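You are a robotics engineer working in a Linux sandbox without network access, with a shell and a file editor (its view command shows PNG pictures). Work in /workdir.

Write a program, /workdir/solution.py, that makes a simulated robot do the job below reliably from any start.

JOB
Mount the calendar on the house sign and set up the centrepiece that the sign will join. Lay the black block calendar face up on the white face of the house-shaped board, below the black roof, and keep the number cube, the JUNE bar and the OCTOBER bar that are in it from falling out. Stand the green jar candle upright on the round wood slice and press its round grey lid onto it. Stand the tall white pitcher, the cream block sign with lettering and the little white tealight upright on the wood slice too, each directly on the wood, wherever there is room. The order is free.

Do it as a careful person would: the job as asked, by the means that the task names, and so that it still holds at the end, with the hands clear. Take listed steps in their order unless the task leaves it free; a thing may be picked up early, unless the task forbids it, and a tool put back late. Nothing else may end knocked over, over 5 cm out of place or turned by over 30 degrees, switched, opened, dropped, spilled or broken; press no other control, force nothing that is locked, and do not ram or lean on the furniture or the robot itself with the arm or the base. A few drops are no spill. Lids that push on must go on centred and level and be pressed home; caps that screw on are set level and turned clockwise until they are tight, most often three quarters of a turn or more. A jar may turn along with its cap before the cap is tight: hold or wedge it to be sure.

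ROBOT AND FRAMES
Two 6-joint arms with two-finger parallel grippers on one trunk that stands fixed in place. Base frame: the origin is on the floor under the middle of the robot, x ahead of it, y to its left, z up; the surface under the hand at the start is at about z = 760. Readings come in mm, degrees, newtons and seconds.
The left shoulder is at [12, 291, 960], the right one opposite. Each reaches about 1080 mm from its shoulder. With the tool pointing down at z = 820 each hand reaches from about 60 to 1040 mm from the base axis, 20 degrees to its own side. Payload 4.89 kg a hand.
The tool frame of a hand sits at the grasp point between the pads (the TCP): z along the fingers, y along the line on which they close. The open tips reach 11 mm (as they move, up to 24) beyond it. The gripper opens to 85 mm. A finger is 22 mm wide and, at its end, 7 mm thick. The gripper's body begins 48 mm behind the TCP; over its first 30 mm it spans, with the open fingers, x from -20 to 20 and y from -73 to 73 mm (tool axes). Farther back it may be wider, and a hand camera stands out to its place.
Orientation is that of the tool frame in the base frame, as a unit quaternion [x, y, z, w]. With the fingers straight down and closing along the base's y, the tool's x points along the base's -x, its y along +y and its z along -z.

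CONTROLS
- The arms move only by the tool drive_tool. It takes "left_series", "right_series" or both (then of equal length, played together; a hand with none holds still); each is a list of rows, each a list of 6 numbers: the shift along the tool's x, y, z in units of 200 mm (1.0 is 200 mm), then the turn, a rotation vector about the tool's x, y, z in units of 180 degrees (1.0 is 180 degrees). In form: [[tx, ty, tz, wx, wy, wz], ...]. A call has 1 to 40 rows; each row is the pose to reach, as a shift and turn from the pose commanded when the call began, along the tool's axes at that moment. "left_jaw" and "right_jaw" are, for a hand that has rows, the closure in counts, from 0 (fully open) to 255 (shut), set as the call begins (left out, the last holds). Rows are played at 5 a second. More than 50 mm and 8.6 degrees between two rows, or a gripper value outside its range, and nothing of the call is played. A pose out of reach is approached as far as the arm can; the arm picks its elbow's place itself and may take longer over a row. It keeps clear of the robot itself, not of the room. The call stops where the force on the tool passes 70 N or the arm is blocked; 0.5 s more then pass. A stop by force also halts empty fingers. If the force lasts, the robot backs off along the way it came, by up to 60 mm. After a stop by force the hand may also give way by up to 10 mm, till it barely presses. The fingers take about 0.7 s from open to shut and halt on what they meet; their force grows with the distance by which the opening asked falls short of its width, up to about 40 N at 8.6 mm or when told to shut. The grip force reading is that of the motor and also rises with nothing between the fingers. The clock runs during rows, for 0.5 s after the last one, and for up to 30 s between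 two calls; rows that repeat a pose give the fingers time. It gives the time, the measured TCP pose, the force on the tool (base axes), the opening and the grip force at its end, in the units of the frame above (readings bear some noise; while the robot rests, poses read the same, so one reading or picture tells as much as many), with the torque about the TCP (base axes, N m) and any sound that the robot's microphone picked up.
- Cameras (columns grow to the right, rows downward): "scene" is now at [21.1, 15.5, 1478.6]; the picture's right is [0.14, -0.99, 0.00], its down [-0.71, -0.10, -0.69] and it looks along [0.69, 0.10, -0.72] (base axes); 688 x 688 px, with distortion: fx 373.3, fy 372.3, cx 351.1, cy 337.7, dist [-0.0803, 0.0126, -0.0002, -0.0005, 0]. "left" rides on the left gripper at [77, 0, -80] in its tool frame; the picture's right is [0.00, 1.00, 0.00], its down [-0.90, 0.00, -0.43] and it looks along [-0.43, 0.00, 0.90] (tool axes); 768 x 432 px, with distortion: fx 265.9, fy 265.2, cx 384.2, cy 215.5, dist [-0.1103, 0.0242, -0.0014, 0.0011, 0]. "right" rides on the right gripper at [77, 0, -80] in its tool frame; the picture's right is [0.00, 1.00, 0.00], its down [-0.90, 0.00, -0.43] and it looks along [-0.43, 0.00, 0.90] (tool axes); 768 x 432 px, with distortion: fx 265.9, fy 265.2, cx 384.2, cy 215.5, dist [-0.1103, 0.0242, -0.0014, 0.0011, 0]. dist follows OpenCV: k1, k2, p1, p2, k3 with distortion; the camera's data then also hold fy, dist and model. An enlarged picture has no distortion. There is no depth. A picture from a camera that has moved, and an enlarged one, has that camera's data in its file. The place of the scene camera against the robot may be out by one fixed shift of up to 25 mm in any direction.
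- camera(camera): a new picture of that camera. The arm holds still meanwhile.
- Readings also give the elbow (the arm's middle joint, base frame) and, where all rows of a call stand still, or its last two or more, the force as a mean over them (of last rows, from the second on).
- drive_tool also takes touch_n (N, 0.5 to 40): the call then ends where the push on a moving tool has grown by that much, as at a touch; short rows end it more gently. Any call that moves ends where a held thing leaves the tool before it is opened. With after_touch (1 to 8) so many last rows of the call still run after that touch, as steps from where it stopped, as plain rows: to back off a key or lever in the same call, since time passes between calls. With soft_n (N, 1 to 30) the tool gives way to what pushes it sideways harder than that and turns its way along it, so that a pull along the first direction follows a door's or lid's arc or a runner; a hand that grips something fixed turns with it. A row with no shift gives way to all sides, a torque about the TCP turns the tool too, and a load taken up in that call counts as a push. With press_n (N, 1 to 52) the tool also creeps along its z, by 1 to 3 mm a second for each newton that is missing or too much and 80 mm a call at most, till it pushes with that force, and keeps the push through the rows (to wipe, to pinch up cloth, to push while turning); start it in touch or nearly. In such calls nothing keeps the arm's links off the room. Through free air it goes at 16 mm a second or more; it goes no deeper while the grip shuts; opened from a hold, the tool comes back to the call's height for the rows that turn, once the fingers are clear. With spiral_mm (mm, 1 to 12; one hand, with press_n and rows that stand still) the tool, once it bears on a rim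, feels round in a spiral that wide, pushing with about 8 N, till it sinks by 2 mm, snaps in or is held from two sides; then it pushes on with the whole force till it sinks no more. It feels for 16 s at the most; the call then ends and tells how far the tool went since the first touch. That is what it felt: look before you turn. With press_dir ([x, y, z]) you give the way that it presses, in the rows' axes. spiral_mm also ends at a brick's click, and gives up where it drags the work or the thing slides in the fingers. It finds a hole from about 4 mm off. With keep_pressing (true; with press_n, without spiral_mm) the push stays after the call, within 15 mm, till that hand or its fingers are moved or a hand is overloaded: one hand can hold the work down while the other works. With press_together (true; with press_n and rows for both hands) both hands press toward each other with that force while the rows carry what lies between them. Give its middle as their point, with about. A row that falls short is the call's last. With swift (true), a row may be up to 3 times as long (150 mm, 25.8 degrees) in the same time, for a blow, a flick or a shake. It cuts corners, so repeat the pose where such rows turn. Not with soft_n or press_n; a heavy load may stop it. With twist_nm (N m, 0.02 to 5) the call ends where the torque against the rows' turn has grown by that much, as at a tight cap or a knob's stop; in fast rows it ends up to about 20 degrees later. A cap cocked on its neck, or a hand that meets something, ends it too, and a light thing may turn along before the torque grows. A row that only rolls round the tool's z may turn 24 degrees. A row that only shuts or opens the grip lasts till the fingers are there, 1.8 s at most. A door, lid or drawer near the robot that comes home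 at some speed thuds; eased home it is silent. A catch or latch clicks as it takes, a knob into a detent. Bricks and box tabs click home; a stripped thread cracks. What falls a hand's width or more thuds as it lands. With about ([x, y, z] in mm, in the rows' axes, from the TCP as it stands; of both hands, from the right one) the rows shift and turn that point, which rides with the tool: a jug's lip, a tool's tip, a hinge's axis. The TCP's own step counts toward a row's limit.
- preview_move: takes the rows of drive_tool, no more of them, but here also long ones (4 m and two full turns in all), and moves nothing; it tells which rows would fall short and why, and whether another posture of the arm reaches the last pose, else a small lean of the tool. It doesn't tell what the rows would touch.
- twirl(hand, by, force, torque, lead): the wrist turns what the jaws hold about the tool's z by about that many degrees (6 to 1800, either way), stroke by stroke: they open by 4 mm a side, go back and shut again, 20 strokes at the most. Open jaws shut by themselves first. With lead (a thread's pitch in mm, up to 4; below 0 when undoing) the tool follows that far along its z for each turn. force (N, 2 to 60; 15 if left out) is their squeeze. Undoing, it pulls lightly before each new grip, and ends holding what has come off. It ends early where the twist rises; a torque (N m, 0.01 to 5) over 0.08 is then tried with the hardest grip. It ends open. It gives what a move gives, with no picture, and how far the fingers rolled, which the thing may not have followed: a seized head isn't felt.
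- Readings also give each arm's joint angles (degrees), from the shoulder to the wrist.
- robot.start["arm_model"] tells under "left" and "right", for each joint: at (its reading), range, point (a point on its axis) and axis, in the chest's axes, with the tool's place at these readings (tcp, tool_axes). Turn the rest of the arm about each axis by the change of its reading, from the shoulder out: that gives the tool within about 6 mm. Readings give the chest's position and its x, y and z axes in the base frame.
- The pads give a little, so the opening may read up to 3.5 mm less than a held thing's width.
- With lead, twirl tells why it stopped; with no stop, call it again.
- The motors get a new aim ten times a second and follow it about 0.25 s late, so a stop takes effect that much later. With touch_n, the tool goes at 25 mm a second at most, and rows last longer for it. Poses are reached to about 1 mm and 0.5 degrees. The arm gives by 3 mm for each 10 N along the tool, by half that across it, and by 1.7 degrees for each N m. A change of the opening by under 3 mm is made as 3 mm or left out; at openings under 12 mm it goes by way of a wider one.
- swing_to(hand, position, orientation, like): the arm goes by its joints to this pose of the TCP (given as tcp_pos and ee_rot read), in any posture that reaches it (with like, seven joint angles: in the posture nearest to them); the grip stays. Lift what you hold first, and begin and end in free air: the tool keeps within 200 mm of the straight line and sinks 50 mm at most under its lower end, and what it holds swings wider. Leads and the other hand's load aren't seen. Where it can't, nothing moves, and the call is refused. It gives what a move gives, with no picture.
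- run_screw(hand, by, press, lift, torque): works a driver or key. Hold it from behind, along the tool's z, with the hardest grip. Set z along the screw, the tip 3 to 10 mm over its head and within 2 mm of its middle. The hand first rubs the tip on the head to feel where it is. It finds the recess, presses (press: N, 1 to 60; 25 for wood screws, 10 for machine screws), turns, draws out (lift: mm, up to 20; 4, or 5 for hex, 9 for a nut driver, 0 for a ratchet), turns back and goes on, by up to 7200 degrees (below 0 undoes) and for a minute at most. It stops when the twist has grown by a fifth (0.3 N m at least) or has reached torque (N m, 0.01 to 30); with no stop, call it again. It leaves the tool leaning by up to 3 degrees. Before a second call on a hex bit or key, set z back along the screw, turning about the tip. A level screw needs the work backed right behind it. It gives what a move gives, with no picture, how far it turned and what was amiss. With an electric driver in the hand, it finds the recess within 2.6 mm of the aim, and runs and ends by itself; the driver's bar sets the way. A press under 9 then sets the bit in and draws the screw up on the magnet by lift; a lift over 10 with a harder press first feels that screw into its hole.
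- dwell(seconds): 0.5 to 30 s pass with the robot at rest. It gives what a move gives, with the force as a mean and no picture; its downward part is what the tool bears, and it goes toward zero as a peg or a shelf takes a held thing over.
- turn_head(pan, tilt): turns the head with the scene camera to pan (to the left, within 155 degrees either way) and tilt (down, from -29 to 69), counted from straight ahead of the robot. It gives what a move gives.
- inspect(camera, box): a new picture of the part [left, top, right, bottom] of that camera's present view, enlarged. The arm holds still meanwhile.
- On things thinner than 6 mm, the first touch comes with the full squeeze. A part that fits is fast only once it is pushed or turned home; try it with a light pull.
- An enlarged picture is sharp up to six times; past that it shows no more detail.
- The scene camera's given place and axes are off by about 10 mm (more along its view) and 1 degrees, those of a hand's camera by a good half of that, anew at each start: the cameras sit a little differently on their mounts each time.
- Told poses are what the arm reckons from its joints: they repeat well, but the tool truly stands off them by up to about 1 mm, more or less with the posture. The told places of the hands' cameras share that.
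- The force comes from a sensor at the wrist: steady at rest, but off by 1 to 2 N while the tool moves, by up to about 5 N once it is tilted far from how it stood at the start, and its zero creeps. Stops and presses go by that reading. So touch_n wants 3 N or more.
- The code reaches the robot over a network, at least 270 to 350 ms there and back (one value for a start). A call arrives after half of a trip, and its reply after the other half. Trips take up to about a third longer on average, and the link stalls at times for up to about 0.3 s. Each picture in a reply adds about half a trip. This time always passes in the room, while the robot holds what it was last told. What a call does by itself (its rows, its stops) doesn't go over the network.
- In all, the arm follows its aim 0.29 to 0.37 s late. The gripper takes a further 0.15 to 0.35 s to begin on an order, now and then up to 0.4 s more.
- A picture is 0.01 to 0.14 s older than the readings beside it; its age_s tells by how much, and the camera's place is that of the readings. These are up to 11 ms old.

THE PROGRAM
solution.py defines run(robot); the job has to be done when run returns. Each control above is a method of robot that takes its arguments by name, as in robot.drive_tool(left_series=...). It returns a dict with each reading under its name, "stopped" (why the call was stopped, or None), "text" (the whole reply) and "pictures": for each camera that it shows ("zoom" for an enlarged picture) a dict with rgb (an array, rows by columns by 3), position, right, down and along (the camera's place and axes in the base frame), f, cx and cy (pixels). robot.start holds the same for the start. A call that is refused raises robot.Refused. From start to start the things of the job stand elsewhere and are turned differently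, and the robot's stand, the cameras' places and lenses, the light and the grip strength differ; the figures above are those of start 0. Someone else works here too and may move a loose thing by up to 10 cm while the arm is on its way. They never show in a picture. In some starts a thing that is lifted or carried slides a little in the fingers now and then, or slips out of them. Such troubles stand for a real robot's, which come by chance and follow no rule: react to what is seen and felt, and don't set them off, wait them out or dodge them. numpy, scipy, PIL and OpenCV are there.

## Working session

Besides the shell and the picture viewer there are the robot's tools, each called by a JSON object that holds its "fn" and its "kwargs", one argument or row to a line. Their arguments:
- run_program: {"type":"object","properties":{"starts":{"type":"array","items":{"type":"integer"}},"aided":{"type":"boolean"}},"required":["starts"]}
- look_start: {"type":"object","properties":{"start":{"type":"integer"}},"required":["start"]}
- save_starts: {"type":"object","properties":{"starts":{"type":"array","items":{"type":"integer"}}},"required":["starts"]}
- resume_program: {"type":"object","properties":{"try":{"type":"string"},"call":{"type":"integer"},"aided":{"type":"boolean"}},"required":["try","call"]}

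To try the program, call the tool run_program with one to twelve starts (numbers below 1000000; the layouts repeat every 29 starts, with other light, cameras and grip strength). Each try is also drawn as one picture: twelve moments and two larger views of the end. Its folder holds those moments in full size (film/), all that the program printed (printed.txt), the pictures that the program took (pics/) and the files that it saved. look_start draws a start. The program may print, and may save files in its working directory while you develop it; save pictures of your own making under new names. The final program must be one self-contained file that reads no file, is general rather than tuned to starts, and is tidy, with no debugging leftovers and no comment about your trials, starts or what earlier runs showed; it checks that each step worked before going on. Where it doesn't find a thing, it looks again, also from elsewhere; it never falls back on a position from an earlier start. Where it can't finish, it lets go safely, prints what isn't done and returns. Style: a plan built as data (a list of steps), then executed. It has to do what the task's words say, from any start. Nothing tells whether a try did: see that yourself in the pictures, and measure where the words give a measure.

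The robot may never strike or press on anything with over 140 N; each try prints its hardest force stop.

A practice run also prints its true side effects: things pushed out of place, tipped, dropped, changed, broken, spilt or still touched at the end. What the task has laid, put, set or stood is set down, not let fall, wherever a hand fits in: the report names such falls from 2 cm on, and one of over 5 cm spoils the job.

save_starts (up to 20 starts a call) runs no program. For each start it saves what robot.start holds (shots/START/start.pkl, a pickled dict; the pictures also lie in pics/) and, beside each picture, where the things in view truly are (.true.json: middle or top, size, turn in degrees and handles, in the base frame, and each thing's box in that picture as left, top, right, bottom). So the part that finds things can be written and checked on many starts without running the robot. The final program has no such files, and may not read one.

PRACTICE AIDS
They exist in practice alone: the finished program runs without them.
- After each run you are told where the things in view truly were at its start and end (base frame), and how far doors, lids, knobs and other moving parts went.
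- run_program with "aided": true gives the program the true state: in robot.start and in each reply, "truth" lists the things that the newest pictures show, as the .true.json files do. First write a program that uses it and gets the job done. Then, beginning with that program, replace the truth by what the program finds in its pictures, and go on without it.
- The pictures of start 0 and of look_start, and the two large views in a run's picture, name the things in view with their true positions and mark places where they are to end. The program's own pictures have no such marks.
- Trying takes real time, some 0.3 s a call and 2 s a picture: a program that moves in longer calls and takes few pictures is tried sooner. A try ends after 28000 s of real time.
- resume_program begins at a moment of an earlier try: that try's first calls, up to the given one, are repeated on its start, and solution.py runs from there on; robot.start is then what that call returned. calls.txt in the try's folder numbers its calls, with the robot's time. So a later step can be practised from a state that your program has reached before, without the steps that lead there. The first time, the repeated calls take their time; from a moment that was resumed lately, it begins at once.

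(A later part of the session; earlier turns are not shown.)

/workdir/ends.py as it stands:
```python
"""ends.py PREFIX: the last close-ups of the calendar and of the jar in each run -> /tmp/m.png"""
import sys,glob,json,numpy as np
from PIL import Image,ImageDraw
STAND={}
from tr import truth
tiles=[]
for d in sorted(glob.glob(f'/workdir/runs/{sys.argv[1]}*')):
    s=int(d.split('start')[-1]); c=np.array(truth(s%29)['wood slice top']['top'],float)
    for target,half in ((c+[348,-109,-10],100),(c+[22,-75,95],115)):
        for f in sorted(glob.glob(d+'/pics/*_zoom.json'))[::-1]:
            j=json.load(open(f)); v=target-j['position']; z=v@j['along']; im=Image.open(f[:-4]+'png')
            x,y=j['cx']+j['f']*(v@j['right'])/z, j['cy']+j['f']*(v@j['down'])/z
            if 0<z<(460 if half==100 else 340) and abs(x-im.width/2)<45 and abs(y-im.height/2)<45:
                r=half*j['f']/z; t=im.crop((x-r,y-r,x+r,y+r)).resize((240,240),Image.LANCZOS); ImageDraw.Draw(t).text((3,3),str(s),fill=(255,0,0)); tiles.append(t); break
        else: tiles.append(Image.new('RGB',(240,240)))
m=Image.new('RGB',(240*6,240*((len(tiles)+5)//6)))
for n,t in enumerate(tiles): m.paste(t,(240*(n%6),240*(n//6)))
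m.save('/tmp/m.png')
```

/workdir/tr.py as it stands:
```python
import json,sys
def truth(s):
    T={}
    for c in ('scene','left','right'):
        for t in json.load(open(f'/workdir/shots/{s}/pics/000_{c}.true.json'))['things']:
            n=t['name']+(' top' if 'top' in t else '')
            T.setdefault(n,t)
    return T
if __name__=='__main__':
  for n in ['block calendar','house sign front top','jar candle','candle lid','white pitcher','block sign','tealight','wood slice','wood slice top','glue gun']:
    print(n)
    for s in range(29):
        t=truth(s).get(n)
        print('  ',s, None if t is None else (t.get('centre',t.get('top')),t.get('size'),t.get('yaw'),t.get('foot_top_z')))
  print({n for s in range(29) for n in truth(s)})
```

View /tmp/m407.png

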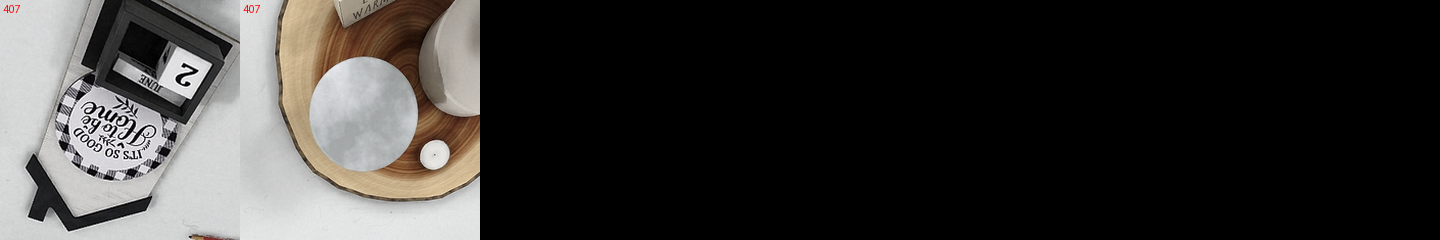

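{"fn": "run_program", "kwargs": {
  "starts": [412,413,414,415,416,417,418,419,420]
}}

```text
start 412: the program ran to its end; ended at 610 s after 245 calls; force stops 0; side effects: none; picture: runs/034_start412/film.png
truly, at the start (base frame, mm): block calendar middle [956.0, 48.0, 777.0], turned 2.0 degrees; house sign front top [1015.0, -137.0, 765.0], turned -102.0 degrees; jar candle middle [700.0, -290.0, 804.0], turned -90.0 degrees; wood slice top [670.0, -30.0, 785.0], turned -90.0 degrees; white pitcher middle [557.0, 299.0, 890.0], turned -179.0 degrees; block sign middle [608.0, -613.0, 797.0], turned -138.0 degrees; tealight middle [886.0, -236.0, 768.0], turned 73.0 degrees; candle lid middle [560.0, -290.0, 767.0], turned -90.0 degrees; wood slice middle [673.0, -30.0, 772.0], turned -90.0 degrees; wood offcut middle [819.0, 91.0, 764.0], turned -105.0 degrees
truly, at the end (base frame, mm): block calendar middle [1018.0, -139.0, 782.0], turned -102.0 degrees; house sign front top [1015.0, -137.0, 765.0], turned -102.0 degrees; jar candle middle [694.0, -106.0, 829.0], turned -91.0 degrees; wood slice top [670.0, -30.0, 785.0], turned -90.0 degrees; white pitcher middle [711.0, 34.0, 915.0], turned -106.0 degrees; block sign middle [583.0, -22.0, 822.0], turned -90.0 degrees; tealight middle [773.0, -41.0, 793.0], turned 118.0 degrees
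truly, parts that move: loaded glue stick slides from 0 (shut) to 126 (open) mm: 0 at the start, 0 to 0 on the way, 0 at the end; glue gun trigger turns from 0 (shut) to 17 (open) degrees: -0 at the start, -0 to -0 on the way, -0 at the end; feed carriage slides from 0 (shut) to 5 (open) mm: -0 at the start, -0 to -0 on the way, -0 at the end; outlet switch turns from -9 (shut) to 9 (open) degrees: 9 at the start, 9 to 9 on the way, 9 at the end
All done.

start 413: the program ran to its end; ended at 626 s after 269 calls; force stops 0; side effects: none; picture: runs/034_start413/film.png
truly, at the start (base frame, mm): block calendar middle [931.0, 99.0, 777.0], turned -142.0 degrees; house sign front top [965.0, -87.0, 765.0], turned -102.0 degrees; jar candle middle [650.0, -240.0, 804.0], turned -90.0 degrees; wood slice top [620.0, 20.0, 785.0], turned -90.0 degrees; white pitcher middle [594.0, 491.0, 890.0], turned -100.0 degrees; block sign middle [641.0, -347.0, 797.0], turned 161.0 degrees; tealight middle [935.0, -229.0, 768.0], turned 91.0 degrees; wood slice middle [623.0, 20.0, 772.0], turned -90.0 degrees; candle lid middle [510.0, -240.0, 767.0], turned -90.0 degrees; wood offcut middle [769.0, 141.0, 764.0], turned -105.0 degrees; wood offcut middle [795.0, 193.0, 764.0], turned -50.0 degrees; glue gun trigger middle [865.0, -378.0, 776.0], turned to -0.0 degrees (shut 0.0, open 17.0); glue gun middle [863.0, -389.0, 776.0], turned -67.0 degrees; glue gun cord middle [785.0, -559.0, 768.0]; loaded glue stick middle [884.0, -262.0, 776.0], slid to 0.0 (shut 0.0, open 126.0); blank plaque middle [785.0, 330.0, 766.0], turned -86.0 degrees
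truly, at the end (base frame, mm): block calendar middle [969.0, -90.0, 782.0], turned -103.0 degrees; house sign front top [965.0, -87.0, 765.0], turned -102.0 degrees; jar candle middle [639.0, -58.0, 829.0], turned -87.0 degrees; wood slice top [620.0, 20.0, 785.0], turned -90.0 degrees; white pitcher middle [659.0, 87.0, 915.0], turned -106.0 degrees; block sign middle [532.0, 27.0, 822.0], turned 90.0 degrees; tealight middle [722.0, 9.0, 793.0], turned 45.0 degrees
truly, parts that move: glue gun trigger turns from 0 (shut) to 17 (open) degrees: -0 at the start, -0 to -0 on the way, -0 at the end; loaded glue stick slides from 0 (shut) to 126 (open) mm: 0 at the start, 0 to 0 on the way, 0 at the end; feed carriage slides from 0 (shut) to 5 (open) mm: -0 at the start, -0 to -0 on the way, -0 at the end; outlet switch turns from -9 (shut) to 9 (open) degrees: 9 at the start, 9 to 9 on the way, 9 at the end
All done.

start 414: the program ran to its end; ended at 606 s after 256 calls; force stops 0; side effects: none; picture: runs/034_start414/film.png
truly, at the start (base frame, mm): block calendar middle [919.0, 62.0, 777.0], turned -8.0 degrees; house sign front top [915.0, -137.0, 765.0], turned -102.0 degrees; jar candle middle [594.0, -283.0, 804.0], turned 156.0 degrees; wood slice top [570.0, -30.0, 785.0], turned -90.0 degrees; white pitcher middle [550.0, 270.0, 890.0], turned -90.0 degrees; block sign middle [463.0, -521.0, 797.0], turned -82.0 degrees; tealight middle [578.0, -420.0, 768.0], turned 74.0 degrees; glue gun cord middle [735.0, -609.0, 768.0]; candle lid middle [460.0, -290.0, 767.0], turned -90.0 degrees; glue gun trigger middle [815.0, -428.0, 776.0], turned to -0.0 degrees (shut 0.0, open 17.0); glue gun middle [813.0, -439.0,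 776.0], turned -67.0 degrees; outlet switch middle [766.0, -796.0, 798.0], turned to 9.0 degrees (shut -9.0, open 9.0)
truly, at the end (base frame, mm): block calendar middle [920.0, -139.0, 782.0], turned -103.0 degrees; house sign front top [915.0, -137.0, 765.0], turned -102.0 degrees; jar candle middle [594.0, -107.0, 829.0], turned 155.0 degrees; wood slice top [570.0, -30.0, 785.0], turned -90.0 degrees; white pitcher middle [613.0, 47.0, 915.0], turned -89.0 degrees; block sign middle [483.0, -24.0, 822.0], turned -90.0 degrees; tealight middle [671.0, -42.0, 793.0], turned 116.0 degrees
truly, parts that move: glue gun trigger turns from 0 (shut) to 17 (open) degrees: -0 at the start, -0 to -0 on the way, -0 at the end; outlet switch turns from -9 (shut) to 9 (open) degrees: 9 at the start, 9 to 9 on the way, 9 at the end; loaded glue stick slides from 0 (shut) to 126 (open) mm: 0 at the start, 0 to 0 on the way, 0 at the end; feed carriage slides from 0 (shut) to 5 (open) mm: -0 at the start, -0 to -0 on the way, -0 at the end
stand the tealight on the wood slice: the fingers closed to 32 mm, not on the tealight
All done.

start 415: the program ran to its end; ended at 554 s after 229 calls; force stops 0; side effects: none; picture: runs/034_start415/film.png
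truly, at the start (base frame, mm): block calendar middle [947.0, 160.0, 777.0], turned -30.0 degrees; house sign front top [965.0, -37.0, 765.0], turned -102.0 degrees; jar candle middle [638.0, -234.0, 804.0], turned 80.0 degrees; wood slice top [620.0, 70.0, 785.0], turned -90.0 degrees; white pitcher middle [637.0, 511.0, 890.0], turned 171.0 degrees; block sign middle [563.0, -541.0, 797.0], turned 38.0 degrees; tealight middle [736.0, -138.0, 768.0], turned 13.0 degrees; wood slice middle [623.0, 70.0, 772.0], turned -90.0 degrees; wood offcut middle [769.0, 191.0, 764.0], turned -105.0 degrees; wood offcut middle [795.0, 243.0, 764.0], turned -50.0 degrees; low digit cube middle [904.0, 123.0, 777.0], turned -30.0 degrees; blank plaque middle [785.0, 380.0, 766.0], turned -86.0 degrees; candle lid middle [510.0, -190.0, 767.0], turned -90.0 degrees; month bar middle [869.0, -18.0, 765.0], turned 87.0 degrees; month bar middle [929.0, 132.0, 777.0], turned -32.0 degrees; glue gun cord middle [785.0, -509.0, 768.0]
truly, at the end (base frame, mm): block calendar middle [968.0, -38.0, 782.0], turned -102.0 degrees; house sign front top [965.0, -37.0, 765.0], turned -102.0 degrees; jar candle middle [641.0, -7.0, 829.0], turned 80.0 degrees; wood slice top [620.0, 70.0, 785.0], turned -90.0 degrees; white pitcher middle [628.0, 154.0, 915.0], turned 58.0 degrees; block sign middle [533.0, 79.0, 822.0], turned 90.0 degrees; tealight middle [722.0, 59.0, 793.0], turned 13.0 degrees
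truly, parts that move: loaded glue stick slides from 0 (shut) to 126 (open) mm: 0 at the start, 0 to 0 on the way, 0 at the end; glue gun trigger turns from 0 (shut) to 17 (open) degrees: -0 at the start, -0 to -0 on the way, -0 at the end; feed carriage slides from 0 (shut) to 5 (open) mm: -0 at the start, -0 to -0 on the way, -0 at the end; outlet switch turns from -9 (shut) to 9 (open) degrees: 9 at the start, 9 to 9 on the way, 9 at the end
All done.

start 416: the program ran to its end; ended at 566 s after 237 calls; force stops 0; side effects: none; picture: runs/034_start416/film.png
truly, at the start (base frame, mm): block calendar middle [966.0, 121.0, 777.0], turned -84.0 degrees; house sign front top [1015.0, -87.0, 765.0], turned -102.0 degrees; jar candle middle [700.0, -240.0, 804.0], turned -90.0 degrees; wood slice top [670.0, 20.0, 785.0], turned -90.0 degrees; white pitcher middle [556.0, 528.0, 890.0], turned -20.0 degrees; block sign middle [659.0, -481.0, 797.0], turned -68.0 degrees; tealight middle [887.0, -206.0, 768.0], turned -99.0 degrees; wood slice middle [673.0, 20.0, 772.0], turned -90.0 degrees; wood offcut middle [819.0, 142.0, 764.0], turned -105.0 degrees; candle lid middle [560.0, -240.0, 767.0], turned -90.0 degrees; wood offcut middle [845.0, 193.0, 764.0], turned -50.0 degrees; blank plaque middle [835.0, 330.0, 766.0], turned -86.0 degrees
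truly, at the end (base frame, mm): block calendar middle [1015.0, -88.0, 782.0], turned -102.0 degrees; house sign front top [1015.0, -87.0, 765.0], turned -102.0 degrees; jar candle middle [692.0, -56.0, 829.0], turned -90.0 degrees; wood slice top [670.0, 20.0, 785.0], turned -90.0 degrees; white pitcher middle [704.0, 104.0, 915.0], turned -46.0 degrees; block sign middle [583.0, 28.0, 822.0], turned -90.0 degrees; tealight middle [772.0, 9.0, 793.0], turned -99.0 degrees
truly, parts that move: loaded glue stick slides from 0 (shut) to 126 (open) mm: 0 at the start, 0 to 0 on the way, 0 at the end; glue gun trigger turns from 0 (shut) to 17 (open) degrees: -0 at the start, -0 to -0 on the way, -0 at the end; feed carriage slides from 0 (shut) to 5 (open) mm: -0 at the start, -0 to -0 on the way, -0 at the end; outlet switch turns from -9 (shut) to 9 (open) degrees: 9 at the start, 9 to 9 on the way, 9 at the end
All done.

start 417: the program ran to its end; ended at 649 s after 254 calls; force stops 0; side effects: none; picture: runs/034_start417/film.png
truly, at the start (base frame, mm): block calendar middle [907.0, 130.0, 777.0], turned 164.0 degrees; house sign front top [965.0, -87.0, 765.0], turned -102.0 degrees; jar candle middle [659.0, -272.0, 804.0], turned 22.0 degrees; wood slice top [620.0, 20.0, 785.0], turned -90.0 degrees; white pitcher middle [649.0, 330.0, 890.0], turned -179.0 degrees; block sign middle [571.0, -423.0, 797.0], turned 25.0 degrees; tealight middle [782.0, -197.0, 768.0], turned 34.0 degrees; candle lid middle [510.0, -240.0, 767.0], turned -90.0 degrees; wood slice middle [623.0, 20.0, 772.0], turned -90.0 degrees; glue gun cord middle [785.0, -559.0, 768.0]; glue gun trigger middle [865.0, -378.0, 776.0], turned to -0.0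 degrees (shut 0.0, open 17.0); glue gun middle [863.0, -389.0, 776.0], turned -67.0 degrees; wood offcut middle [769.0, 141.0, 764.0], turned -105.0 degrees
truly, at the end (base frame, mm): block calendar middle [968.0, -88.0, 782.0], turned -102.0 degrees; house sign front top [965.0, -87.0, 765.0], turned -102.0 degrees; jar candle middle [644.0, -56.0, 829.0], turned 22.0 degrees; wood slice top [620.0, 20.0, 785.0], turned -90.0 degrees; white pitcher middle [659.0, 81.0, 915.0], turned -106.0 degrees; block sign middle [533.0, 29.0, 822.0], turned 90.0 degrees; tealight middle [723.0, 8.0, 793.0], turned 78.0 degrees
truly, parts that move: glue gun trigger turns from 0 (shut) to 17 (open) degrees: -0 at the start, -0 to -0 on the way, -0 at the end; loaded glue stick slides from 0 (shut) to 126 (open) mm: 0 at the start, 0 to 0 on the way, 0 at the end; feed carriage slides from 0 (shut) to 5 (open) mm: -0 at the start, -0 to -0 on the way, -0 at the end; outlet switch turns from -9 (shut) to 9 (open) degrees: 9 at the start, 9 to 9 on the way, 9 at the end
All done.

start 418: the program ran to its end; ended at 546 s after 225 calls; force stops 0; side effects: none; picture: runs/034_start418/film.png
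truly, at the start (base frame, mm): block calendar middle [873.0, 160.0, 777.0], turned -142.0 degrees; house sign front top [915.0, -37.0, 765.0], turned -102.0 degrees; jar candle middle [600.0, -190.0, 804.0], turned -90.0 degrees; wood slice top [570.0, 70.0, 785.0], turned -90.0 degrees; white pitcher middle [514.0, 341.0, 890.0], turned -108.0 degrees; block sign middle [452.0, -453.0, 797.0], turned -64.0 degrees; tealight middle [521.0, -282.0, 768.0], turned -82.0 degrees; wood slice middle [573.0, 70.0, 772.0], turned -90.0 degrees; glue gun trigger middle [816.0, -328.0, 776.0], turned to -0.0 degrees (shut 0.0, open 17.0); candle lid middle [460.0, -190.0, 767.0], turned -90.0 degrees; glue gun cord middle [735.0, -509.0, 768.0]; glue gun middle [813.0, -339.0, 776.0], turned -67.0 degrees; loaded glue stick middle [834.0, -212.0, 776.0], slid to 0.0 (shut 0.0, open 126.0); wood offcut middle [719.0, 191.0, 764.0], turned -105.0 degrees; wood offcut middle [745.0, 243.0, 764.0], turned -50.0 degrees; drip tile middle [909.0, -402.0, 762.0], turned -67.0 degrees
truly, at the end (base frame, mm): block calendar middle [918.0, -39.0, 782.0], turned -102.0 degrees; house sign front top [915.0, -37.0, 765.0], turned -102.0 degrees; jar candle middle [593.0, -6.0, 829.0], turned -91.0 degrees; wood slice top [570.0, 70.0, 785.0], turned -90.0 degrees; white pitcher middle [612.0, 136.0, 915.0], turned -104.0 degrees; block sign middle [481.0, 79.0, 822.0], turned -90.0 degrees; tealight middle [673.0, 59.0, 793.0], turned -141.0 degrees
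truly, parts that move: glue gun trigger turns from 0 (shut) to 17 (open) degrees: -0 at the start, -0 to -0 on the way, -0 at the end; loaded glue stick slides from 0 (shut) to 126 (open) mm: 0 at the start, 0 to 0 on the way, 0 at the end; feed carriage slides from 0 (shut) to 5 (open) mm: -0 at the start, -0 to -0 on the way, -0 at the end; outlet switch turns from -9 (shut) to 9 (open) degrees: 9 at the start, 9 to 9 on the way, 9 at the end
All done.

start 419: the program ran to its end; ended at 556 s after 233 calls; force stops 0; side effects: none; picture: runs/034_start419/film.png
truly, at the start (base frame, mm): block calendar middle [919.0, 73.0, 777.0], turned 104.0 degrees; house sign front top [965.0, -87.0, 765.0], turned -102.0 degrees; jar candle middle [650.0, -240.0, 804.0], turned -90.0 degrees; wood slice top [620.0, 20.0, 785.0], turned -90.0 degrees; white pitcher middle [593.0, 428.0, 890.0], turned -20.0 degrees; block sign middle [511.0, -356.0, 797.0], turned -24.0 degrees; tealight middle [833.0, -143.0, 768.0], turned -90.0 degrees; wood slice middle [623.0, 20.0, 772.0], turned -90.0 degrees; wood offcut middle [769.0, 141.0, 764.0], turned -105.0 degrees; wood offcut middle [795.0, 193.0, 764.0], turned -50.0 degrees; candle lid middle [510.0, -240.0, 767.0], turned -90.0 degrees; blank plaque middle [785.0, 330.0, 766.0], turned -86.0 degrees; glue gun cord middle [785.0, -559.0, 768.0]; glue gun trigger middle [865.0, -378.0, 776.0], turned to -0.0 degrees (shut 0.0, open 17.0); month bar middle [869.0, -68.0, 765.0], turned 87.0 degrees
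truly, at the end (base frame, mm): block calendar middle [969.0, -90.0, 782.0], turned -102.0 degrees; house sign front top [965.0, -87.0, 765.0], turned -102.0 degrees; jar candle middle [643.0, -56.0, 829.0], turned -89.0 degrees; wood slice top [620.0, 20.0, 785.0], turned -90.0 degrees; white pitcher middle [656.0, 106.0, 915.0], turned -45.0 degrees; block sign middle [533.0, 28.0, 822.0], turned 90.0 degrees; tealight middle [723.0, 9.0, 793.0], turned -89.0 degrees
truly, parts that move: glue gun trigger turns from 0 (shut) to 17 (open) degrees: -0 at the start, -0 to -0 on the way, -0 at the end; loaded glue stick slides from 0 (shut) to 126 (open) mm: 0 at the start, 0 to 0 on the way, 0 at the end; feed carriage slides from 0 (shut) to 5 (open) mm: -0 at the start, -0 to -0 on the way, -0 at the end
All done.

start 420: the program ran to its end; ended at 521 s after 228 calls; force stops 0; side effects: none; picture: runs/034_start420/film.png
truly, at the start (base frame, mm): block calendar middle [867.0, 151.0, 777.0], turned 174.0 degrees; house sign front top [915.0, -87.0, 765.0], turned -102.0 degrees; jar candle middle [602.0, -261.0, 804.0], turned -102.0 degrees; wood slice top [570.0, 20.0, 785.0], turned -90.0 degrees; white pitcher middle [550.0, 320.0, 890.0], turned -90.0 degrees; block sign middle [495.0, -469.0, 797.0], turned 157.0 degrees; tealight middle [780.0, -118.0, 768.0], turned 91.0 degrees; wood offcut middle [719.0, 141.0, 764.0], turned -105.0 degrees; wood offcut middle [745.0, 193.0, 764.0], turned -50.0 degrees; wood slice middle [573.0, 20.0, 772.0], turned -90.0 degrees; candle lid middle [460.0, -240.0, 767.0], turned -90.0 degrees; blank plaque middle [735.0, 330.0, 766.0], turned -86.0 degrees; month bar middle [872.0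, 184.0, 777.0], turned 172.0 degrees; low digit cube middle [891.0, 202.0, 777.0], turned 174.0 degrees; glue gun trigger middle [815.0, -378.0, 776.0], turned to -0.0 degrees (shut 0.0, open 17.0); loaded glue stick middle [834.0, -262.0, 776.0], slid to 0.0 (shut 0.0, open 126.0)
truly, at the end (base frame, mm): block calendar middle [916.0, -87.0, 782.0], turned -103.0 degrees; house sign front top [915.0, -87.0, 765.0], turned -102.0 degrees; jar candle middle [590.0, -55.0, 829.0], turned -100.0 degrees; wood slice top [570.0, 20.0, 785.0], turned -90.0 degrees; white pitcher middle [612.0, 95.0, 915.0], turned -89.0 degrees; block sign middle [482.0, 30.0, 822.0], turned -90.0 degrees; tealight middle [672.0, 10.0, 793.0], turned 91.0 degrees
truly, parts that move: glue gun trigger turns from 0 (shut) to 17 (open) degrees: -0 at the start, -0 to -0 on the way, -0 at the end; loaded glue stick slides from 0 (shut) to 126 (open) mm: 0 at the start, 0 to 0 on the way, 0 at the end; feed carriage slides from 0 (shut) to 5 (open) mm: -0 at the start, -0 to -0 on the way, -0 at the end; outlet switch turns from -9 (shut) to 9 (open) degrees: 9 at the start, 9 to 9 on the way, 9 at the end
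All done.
```

```bash
cd /workdir && cmp solution.py final_a.py && echo same && wc -l solution.py && python ends.py 034 && ls -la /tmp/m.png
```

```text
same
1160 solution.py
-rw-r--r-- 1 agent agent 1674836 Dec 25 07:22 /tmp/m.png
```

View /tmp/m.png

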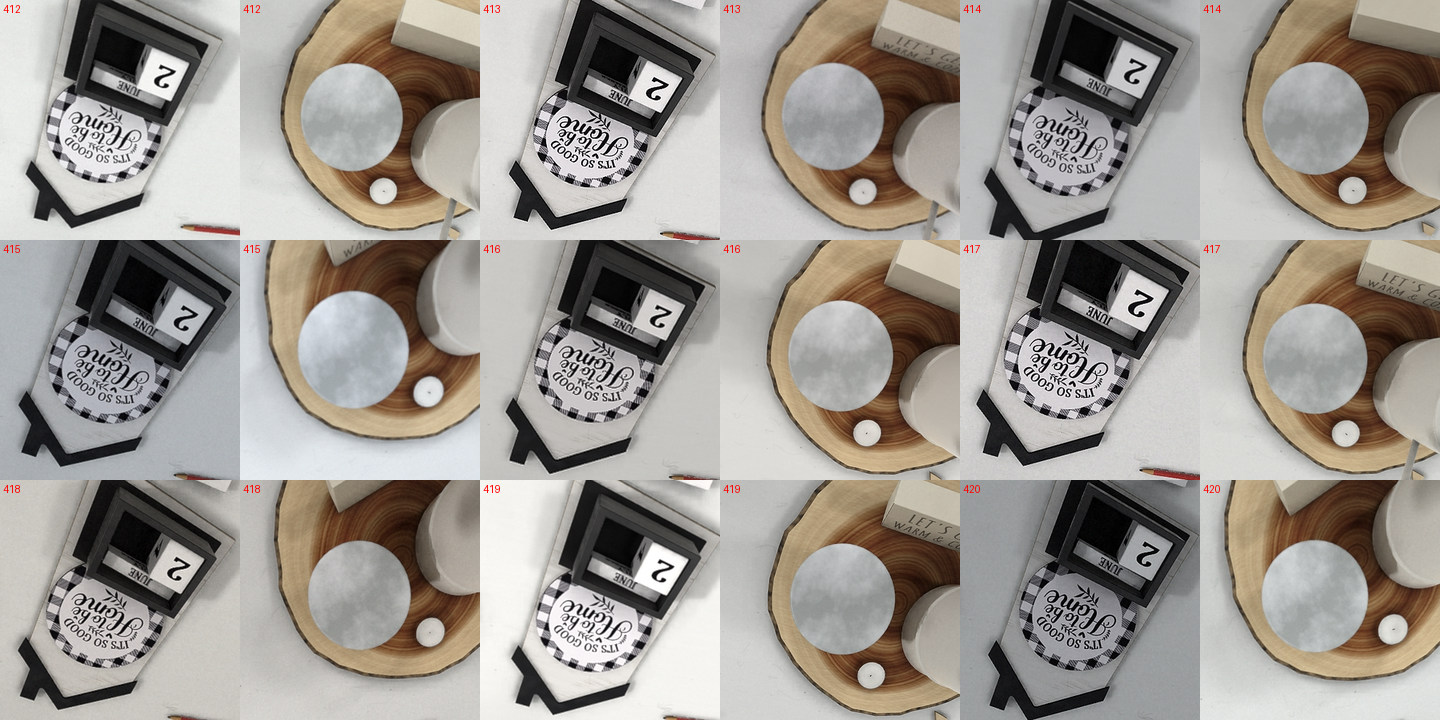

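```bash
cd /workdir && cat ends.py && sed -n 1,330p solution.py
```

```text
"""ends.py PREFIX: the last close-ups of the calendar and of the jar in each run -> /tmp/m.png"""
import sys,glob,json,numpy as np
from PIL import Image,ImageDraw
STAND={}
from tr import truth
tiles=[]
for d in sorted(glob.glob(f'/workdir/runs/{sys.argv[1]}*')):
    s=int(d.split('start')[-1]); c=np.array(truth(s%29)['wood slice top']['top'],float)
    for target,half in ((c+[348,-109,-10],100),(c+[22,-75,95],115)):
        for f in sorted(glob.glob(d+'/pics/*_zoom.json'))[::-1]:
            j=json.load(open(f)); v=target-j['position']; z=v@j['along']; im=Image.open(f[:-4]+'png')
            x,y=j['cx']+j['f']*(v@j['right'])/z, j['cy']+j['f']*(v@j['down'])/z
            if 0<z<(460 if half==100 else 340) and abs(x-im.width/2)<45 and abs(y-im.height/2)<45:
                r=half*j['f']/z; t=im.crop((x-r,y-r,x+r,y+r)).resize((240,240),Image.LANCZOS); ImageDraw.Draw(t).text((3,3),str(s),fill=(255,0,0)); tiles.append(t); break
        else: tiles.append(Image.new('RGB',(240,240)))
m=Image.new('RGB',(240*6,240*((len(tiles)+5)//6)))
for n,t in enumerate(tiles): m.paste(t,(240*(n%6),240*(n//6)))
m.save('/tmp/m.png')
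"""Lays the block calendar on the house sign and sets up the centrepiece on the wood slice.

The head camera points out where things are; the hand cameras, calibrated at the start, measure them.
A hand pose is [x, y, z, heading, tilt, lean] and a thing's place is [x, y, z of its foot, yaw], in mm and degrees.
"""
from collections import Counter
from dataclasses import dataclass
from functools import cached_property
from itertools import product
from typing import Callable

import cv2
import numpy as np
from scipy.optimize import least_squares
from scipy.spatial.transform import Rotation

TABLE = 760.0
OPEN = 85.0
SIDE = {"left": 1, "right": -1}
UP = np.array([0.0, 0.0, 1.0])
FINGERS_DOWN = np.diag([-1.0, 1.0, -1.0])
HAND_CAMERA = np.array([77.0, 0.0, -80.0])
WORK_AREA = np.array([[370.0, -780.0], [1170.0, 740.0]])


class Trouble(Exception):
    """Something did not go as planned; the step may be tried again."""


class Blocked(Trouble):
    """The step cannot be done as things stand; other steps may change that."""


# ---------------------------------------------------------------- geometry

def wrap(angle, period=360.0):
    return (angle + period / 2) % period - period / 2


def direction(angle):
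    a = np.radians(angle)
    return np.stack([np.cos(a), np.sin(a), np.zeros_like(a)], -1)


def bearing(vector):
    return np.degrees(np.arctan2(vector[..., 1], vector[..., 0]))


def turned(points, angle):
    return Rotation.from_euler("z", angle, degrees=True).apply(np.array(points, float))


def to_world(place, points):
    return place[:3] + turned(points, place[3])


def apart(a, b):
    return float(np.hypot(a[0] - b[0], a[1] - b[1]))


def tool_axes(pose):
    angles = np.asarray(pose)[..., 3:] * [1, -1, 1]
    return Rotation.from_euler("ZYX", angles, degrees=True).as_matrix() @ FINGERS_DOWN


def raised(pose, height):
    return pose + [0, 0, height, 0, 0, 0]


def at_height(pose, z):
    return raised(pose, z - pose[2])


def backed(pose, distance):
    """The pose drawn back along the fingers."""
    return pose - np.r_[distance * tool_axes(pose)[:, 2], 0, 0, 0]


def tip_reach(opening):
    """How far the finger tips stand out beyond the TCP."""
    return np.sqrt(57.0 ** 2 - (opening / 2 - 6) ** 2) - 33


def resample(waypoints, step, turn, ease=False):
    """Poses along the waypoints, at most a step and a turn apart. Each waypoint may hold several hands' poses."""
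    poses = [np.asarray(waypoints[0], float)]
    for a, b in zip(waypoints, waypoints[1:]):
        shift = np.linalg.norm((b - a)[..., :3], axis=-1).max()
        twist = np.abs((b - a)[..., 3:]).sum(-1).max()
        count = max(shift / step, twist / turn, 0.5)
        shares = np.linspace(0, 1, int(np.ceil(count * (1.5 if ease else 1))) + 1)[1:]
        poses += [a + (b - a) * (s * s * (3 - 2 * s) if ease else s) for s in shares]
    return np.array(poses)


def gap(across, above):
    """Signed distance from an upright cylinder, from the gaps to its side and to its top."""
    return np.where((across > 0) & (above > 0), np.hypot(across, above), np.maximum(across, above))


def hand_balls(opening):
    """Balls (x, y, z, radius) in tool axes that cover the hand; the first eight are the finger tips."""
    half, tip = opening / 2, tip_reach(opening)
    balls = [(x, s * (half + 3), z, 5) for x, s, z in product((-7, 7), (-1, 1), (tip - 4, tip - 16))]
    for s in (-1, 1):
        balls += [(0, s * (half + 8), tip - 34, 15), (0, s * (half / 2 + 35), tip - 55, 17), (0, s * 54, -78, 18)]
    balls += [(0, 0, -68, 22), (85, 0, -96, 21), (-44, 0, -98, 21)]
    return np.array(balls + [(0, 0, z, 43) for z in (-120, -160, -200, -242, -275)], float)


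class Arm:
    """Closed-form posture of one arm, to tell what it reaches and what it would brush."""

    def __init__(self, model, chest):
        point, axis = np.array(model["point"]) + chest, np.array(model["axis"])
        left = axis[1]
        hand = np.array(model["tcp"]) + chest - point[5]
        self.base = point[0]
        self.upper_offset, self.fore_offset, self.hand_offset = (point[[1, 3, 5]] - self.base) @ left
        self.upper = np.linalg.norm(np.cross(point[3] - point[1], left))
        self.fore = np.linalg.norm(point[4] - point[3])
        self.wrist = abs(hand @ axis[5])
        self.tool = abs(hand @ axis[6])

    def outward(self, point):
        """The heading at which the wrist is in the middle of its range over this point."""
        d = np.asarray(point)[..., :2] - self.base[:2]
        return bearing(d) - np.degrees(np.arcsin(np.clip(self.hand_offset / np.linalg.norm(d, axis=-1), -1, 1)))

    def unwound(self, pose):
        middle = self.outward(pose)
        return np.r_[pose[:3], middle + wrap(pose[3] - middle), pose[4:]]

    def posture(self, poses, opening):
        """For each pose: whether it is in easy reach, and balls that cover the hand and the arm."""
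        poses = np.atleast_2d(poses)
        axes = tool_axes(poses)
        knuckle = poses[:, :3] - self.tool * axes[:, :, 2]
        heading = self.outward(knuckle)
        out, left = direction(heading), direction(heading + 90)
        link = np.cross(axes[:, :, 2], left)
        link /= np.linalg.norm(link, axis=1, keepdims=True)
        wrist = knuckle - self.wrist * link
        far, high = ((wrist - self.base) * out).sum(1), wrist[:, 2] - self.base[2]
        span = np.hypot(far, high)
        spread = (span ** 2 + self.upper ** 2 - self.fore ** 2) / (2 * span * self.upper)
        lift = np.arctan2(high, far) + np.arccos(np.clip(spread, -1, 1))
        elbow = self.base + self.upper * (out * np.cos(lift)[:, None] + UP * np.sin(lift)[:, None])
        roll = np.degrees(np.arccos(np.clip(-(axes[:, :, 0] * link).sum(1), -1, 1)))
        reached = (span < self.upper + self.fore - 8) & (far > 150) & (roll < 163) & (abs(poses[:, 3] - heading) < 180)
        fore_end = wrist + (self.fore_offset - self.hand_offset) * left
        links = [(self.base + self.upper_offset * left, elbow + self.upper_offset * left, 60, 8),
                 (elbow + self.fore_offset * left, fore_end, 50, 10),
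                 (fore_end + 0.3 * (fore_end - wrist), wrist, 46, 5),
                 (wrist - 30 * link, knuckle, 46, 4)]
        hand = hand_balls(opening)
        centres = [poses[:, None, :3] + np.einsum("nij,kj->nki", axes, hand[:, :3])]
        centres += [np.linspace(a, b, count, axis=1) for a, b, _, count in links]
        radii = np.concatenate([hand[:, 3]] + [np.full(count, radius) for _, _, radius, count in links])
        return reached, np.concatenate(centres, 1), radii


# ---------------------------------------------------------------- the things

def edge(start, end, top, near=None, bright=0):
    """Outline points with the thing on their left: x, y, z, z where seen from outside, normal, inner brightness."""
    start, end = np.array(start, float), np.array(end, float)
    count = max(2, int(np.linalg.norm(end - start) / 3))
    xy = np.linspace(start, end, 2 * count + 1)[1::2]
    return np.c_[xy, np.tile([top, top if near is None else near, bearing(end - start) - 90, bright], (count, 1))]


def chain(corners, *heights, **look):
    return np.vstack([edge(a, b, *heights, **look) for a, b in zip(corners, corners[1:])])


def arc(radius, top, near=None, bright=0, centre=(0, 0), span=(0, 360)):
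    count = max(48, int(np.radians(span[1] - span[0]) * radius / 3))
    angles = np.linspace(*span, 2 * count + 1)[1::2]
    heights = np.tile([top, top if near is None else near], (count, 1))
    return np.c_[centre + radius * direction(angles)[:, :2], heights, angles, np.full(count, bright)]


def ring(radius, z, count=12, centre=(0, 0)):
    return radius * direction(np.arange(count) * 360.0 / count) + [*centre, z]


def spots(z, *xy):
    return np.array([(x, y, z) for x, y in xy], float)


@dataclass(frozen=True)
class Thing:
    """What a thing looks like and the room that it takes."""
    outline: np.ndarray
    colours: tuple      # (colour, points that show it)
    body: tuple         # upright cylinders: x, y, radius, height
    period: float = 0   # the turn after which it looks the same; 0 if it is round
    sure: float = 0.6   # the match that tells it from other things
    lift: float = 16    # how high it is carried over the table; low for what would topple or spill in a fall

    @property
    def height(self):
        return max(part[3] for part in self.body)

    @property
    def radius(self):
        return np.hypot(*self.outline[:, :2].T).max()


SLICE_RIM = (166, 170, 172, 169, 165, 163, 161, 160, 163, 161, 159, 157, 154, 156, 158, 164, 168, 168,
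             165, 165, 162, 166, 168, 169, 164, 160, 157, 153, 154, 158, 162, 162, 162, 161, 160, 165)
THINGS = {  # each in its own frame, with the origin at its foot
    "calendar": Thing(
        np.vstack([arc(52.5, 3, 1, centre=(0, 23.5), span=(-35, 215)),
                   chain([(-48, -17), (-48, -76), (48, -76), (48, -17)], 3, 0, bright=-1),
                   edge((38, -20.5), (-38, -20.5), 33, bright=-1)]),
        (("dark", spots(33, (-35, -68), (0, -68), (35, -68), (35, -45), (35, -23), (0, -23), (-35, -23), (-35, -45))),
         ("pale", ring(36, 3, centre=(0, 23.5))[:7])),
        ((-18, -46, 33, 34), (18, -46, 33, 34), (0, 23.5, 53, 3)), 360, 0.45, 20),
    "house": Thing(
        np.vstack([chain([(-56.5, 72), (-56.5, -78.5), (56.5, -78.5), (56.5, 72)], 5, bright=1),
                   chain([(57, 79), (0, 134.5), (-57, 79)], 8, bright=1),
                   chain([(30, 127), (0, 156), (-62, 96)], 8, bright=-1)]),
        (("dark", spots(8, *[(s * x, 145 - x) for s in (-1, 1) for x in (5, 20, 35, 50)], (39, 140))),
         ("pale", spots(5, (-30, 90), (0, 115), (30, 90)))),
        ((0, -25, 75, 5), (0, 75, 75, 8)), 360, 0.45),
    "slice": Thing(
        chain([SLICE_RIM[k % 36] * direction(10.0 * k)[:2] for k in range(37)], 25, bright=1),
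        (("sapwood", ring(146, 25, 36)),),
        ((0, 0, 174, 25),), 360, 0.45),
    "jar": Thing(
        np.vstack([arc(50, 88), arc(46, 88)]),
        (("green", ring(48, 88, 24)),),
        ((0, 0, 51, 88),)),
    "lid": Thing(
        arc(50.5, 12, 8),
        (("grey", np.vstack([ring(20, 14), ring(40, 14)])),),
        ((0, 0, 51, 14),)),
    "sign": Thing(
        chain([(-62.5, -12.5), (62.5, -12.5), (62.5, 12.5), (-62.5, 12.5), (-62.5, -12.5)], 75),
        (("cream", spots(75, *product(range(-55, 56, 22), (-7, 7)))),),
        tuple((x, 0, 16, 75) for x in (-52, -31, -10, 10, 31, 52)), 180, 0.72),
    "tealight": Thing(
        arc(19, 17),
        (("wax", ring(11, 16, 8)),),
        ((0, 0, 19, 20),), lift=42),
    "pitcher": Thing(
        np.vstack([arc(47, 255, span=(-25, 205)),
                   chain([(-40, -25), (-27, -42), (-7, -60)], 257), chain([(7, -60), (27, -42), (40, -25)], 257),
                   edge((6, 64), (6, 94), 205), edge((-6, 94), (-6, 64), 205)]),
        (("enamel", ring(44, 255, 16)),),
        ((0, 0, 62, 110), (0, 0, 56, 180), (0, 0, 49, 260), (0, -45, 20, 260), (0, 65, 16, 240), (0, 90, 16, 240)),
        360),
}


def body(name, place):
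    """The thing's cylinders in the base frame: x, y, z of the top, radius."""
    parts = np.array(THINGS[name].body, float)
    return np.c_[to_world(place, parts[:, [0, 1, 3]]), parts[:, 2]]


def side_gaps(name, place, obstacles):
    parts = body(name, place)
    return (np.linalg.norm(parts[:, None, :2] - obstacles[:, :2], axis=-1) - parts[:, 3:]).min(0) - obstacles[:, 3]


def spare_room(name, place, obstacles):
    return float(gap(side_gaps(name, place, obstacles), place[2] - obstacles[:, 2]).min())


@dataclass(frozen=True)
class Grip:
    pose: tuple      # of the hand, in the thing's own frame
    wide: float      # the opening to go in and out with
    squeeze: float   # the opening asked for
    width: float     # what lies between the pads

    def pose_at(self, place):
        return np.r_[to_world(place, self.pose[:3]), place[3] + self.pose[3], self.pose[4:]]

    def place_of(self, pose):
        yaw = pose[3] - self.pose[3]
        return np.r_[pose[:3] - turned(self.pose[:3], yaw), yaw]


def straddle(x, y, tips, heading, tilt, wide, squeeze, width):
    """The grip with the ends of the pads on both sides of (x, y) and their lowest corner at the height `tips`."""
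    reach, (cos, sin, _) = tip_reach(width), direction(float(tilt))
    tcp = [x, y, tips + reach * cos + 11 * abs(sin)] - direction(float(heading)) * (reach - 10) * sin
    return Grip((*tcp, heading, tilt, 0), wide, squeeze, width)


GRIPS = {  # the jar and the pitcher are wider than the gripper opens, so they are taken by the wall
    "calendar": [straddle(0, -46, 9, heading, tilt, wide, 0, width)
                 for heading, wide, width in ((0, 72, 51), (180, 72, 51), (90, OPEN, 76), (-90, OPEN, 76))
                 for tilt in (-40, -30, -20, 0, 10, 20, 25, 30, 35, 40)],
    "jar": [straddle(0, 48 * side, 65.5, 0, 0, 30, 0, 5) for side in (-1, 1)],
    "sign": [straddle(0, 0, tips, heading, tilt, 46, 0, 25)
             for tips, heading, tilt in product((35, 53), (0, 180), (0, 15))],
    "tealight": [straddle(0, 0, 4, 0, tilt, 54, 32, 38) for tilt in (0, 15, 30)],
    "pitcher": [Grip((45 * side, 0, 245, 90 * way, 0, 6 * side * way), 40, 0, 7)
                for side, way in product((-1, 1), repeat=2)],
}


# ---------------------------------------------------------------- seeing

TONE_WEIGHTS = np.array([1.0, 1.5, 1.5], np.float32)
COLOURS = {  # lowest and highest brightness, redness and yellowness
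    "dark": ((-9, -0.2, -0.25), (-0.85, 0.2, 0.25)),
    "pale": ((-0.5, -0.06, -0.07), (9, 0.06, 0.11)),
    "grey": ((-0.7, -0.05, -0.06), (0.1, -0.005, -0.005)),
    "wax": ((-0.5, 0.0, 0.01), (9, 0.035, 0.05)),
    "enamel": ((-0.6, 0.005, 0.025), (9, 0.045, 0.07)),
    "cream": ((-0.5, 0.015, 0.062), (9, 0.065, 0.15)),
    "green": ((-1.6, -0.4, 0.22), (0, -0.02, 2)),
    "sapwood": ((-0.8, 0.07, 0.18), (0.1, 0.2, 0.4)),
}


class View:
    """A picture with its camera; `fix` is the camera's mounting error (shift and turn in its own axes)."""

    def __init__(self, picture, fix=np.zeros(6), on_hand=True):
        told = Rotation.from_matrix(np.column_stack([picture["right"], picture["down"], picture["along"]]))
        self.axes = (told * Rotation.from_rotvec(fix[3:], degrees=True)).as_matrix()
        self.eye = np.asarray(picture["position"], float) + told.apply(fix[:3])
        self.focal, self.middle = picture["f"], np.array([picture["cx"], picture["cy"]]) - 0.5
```

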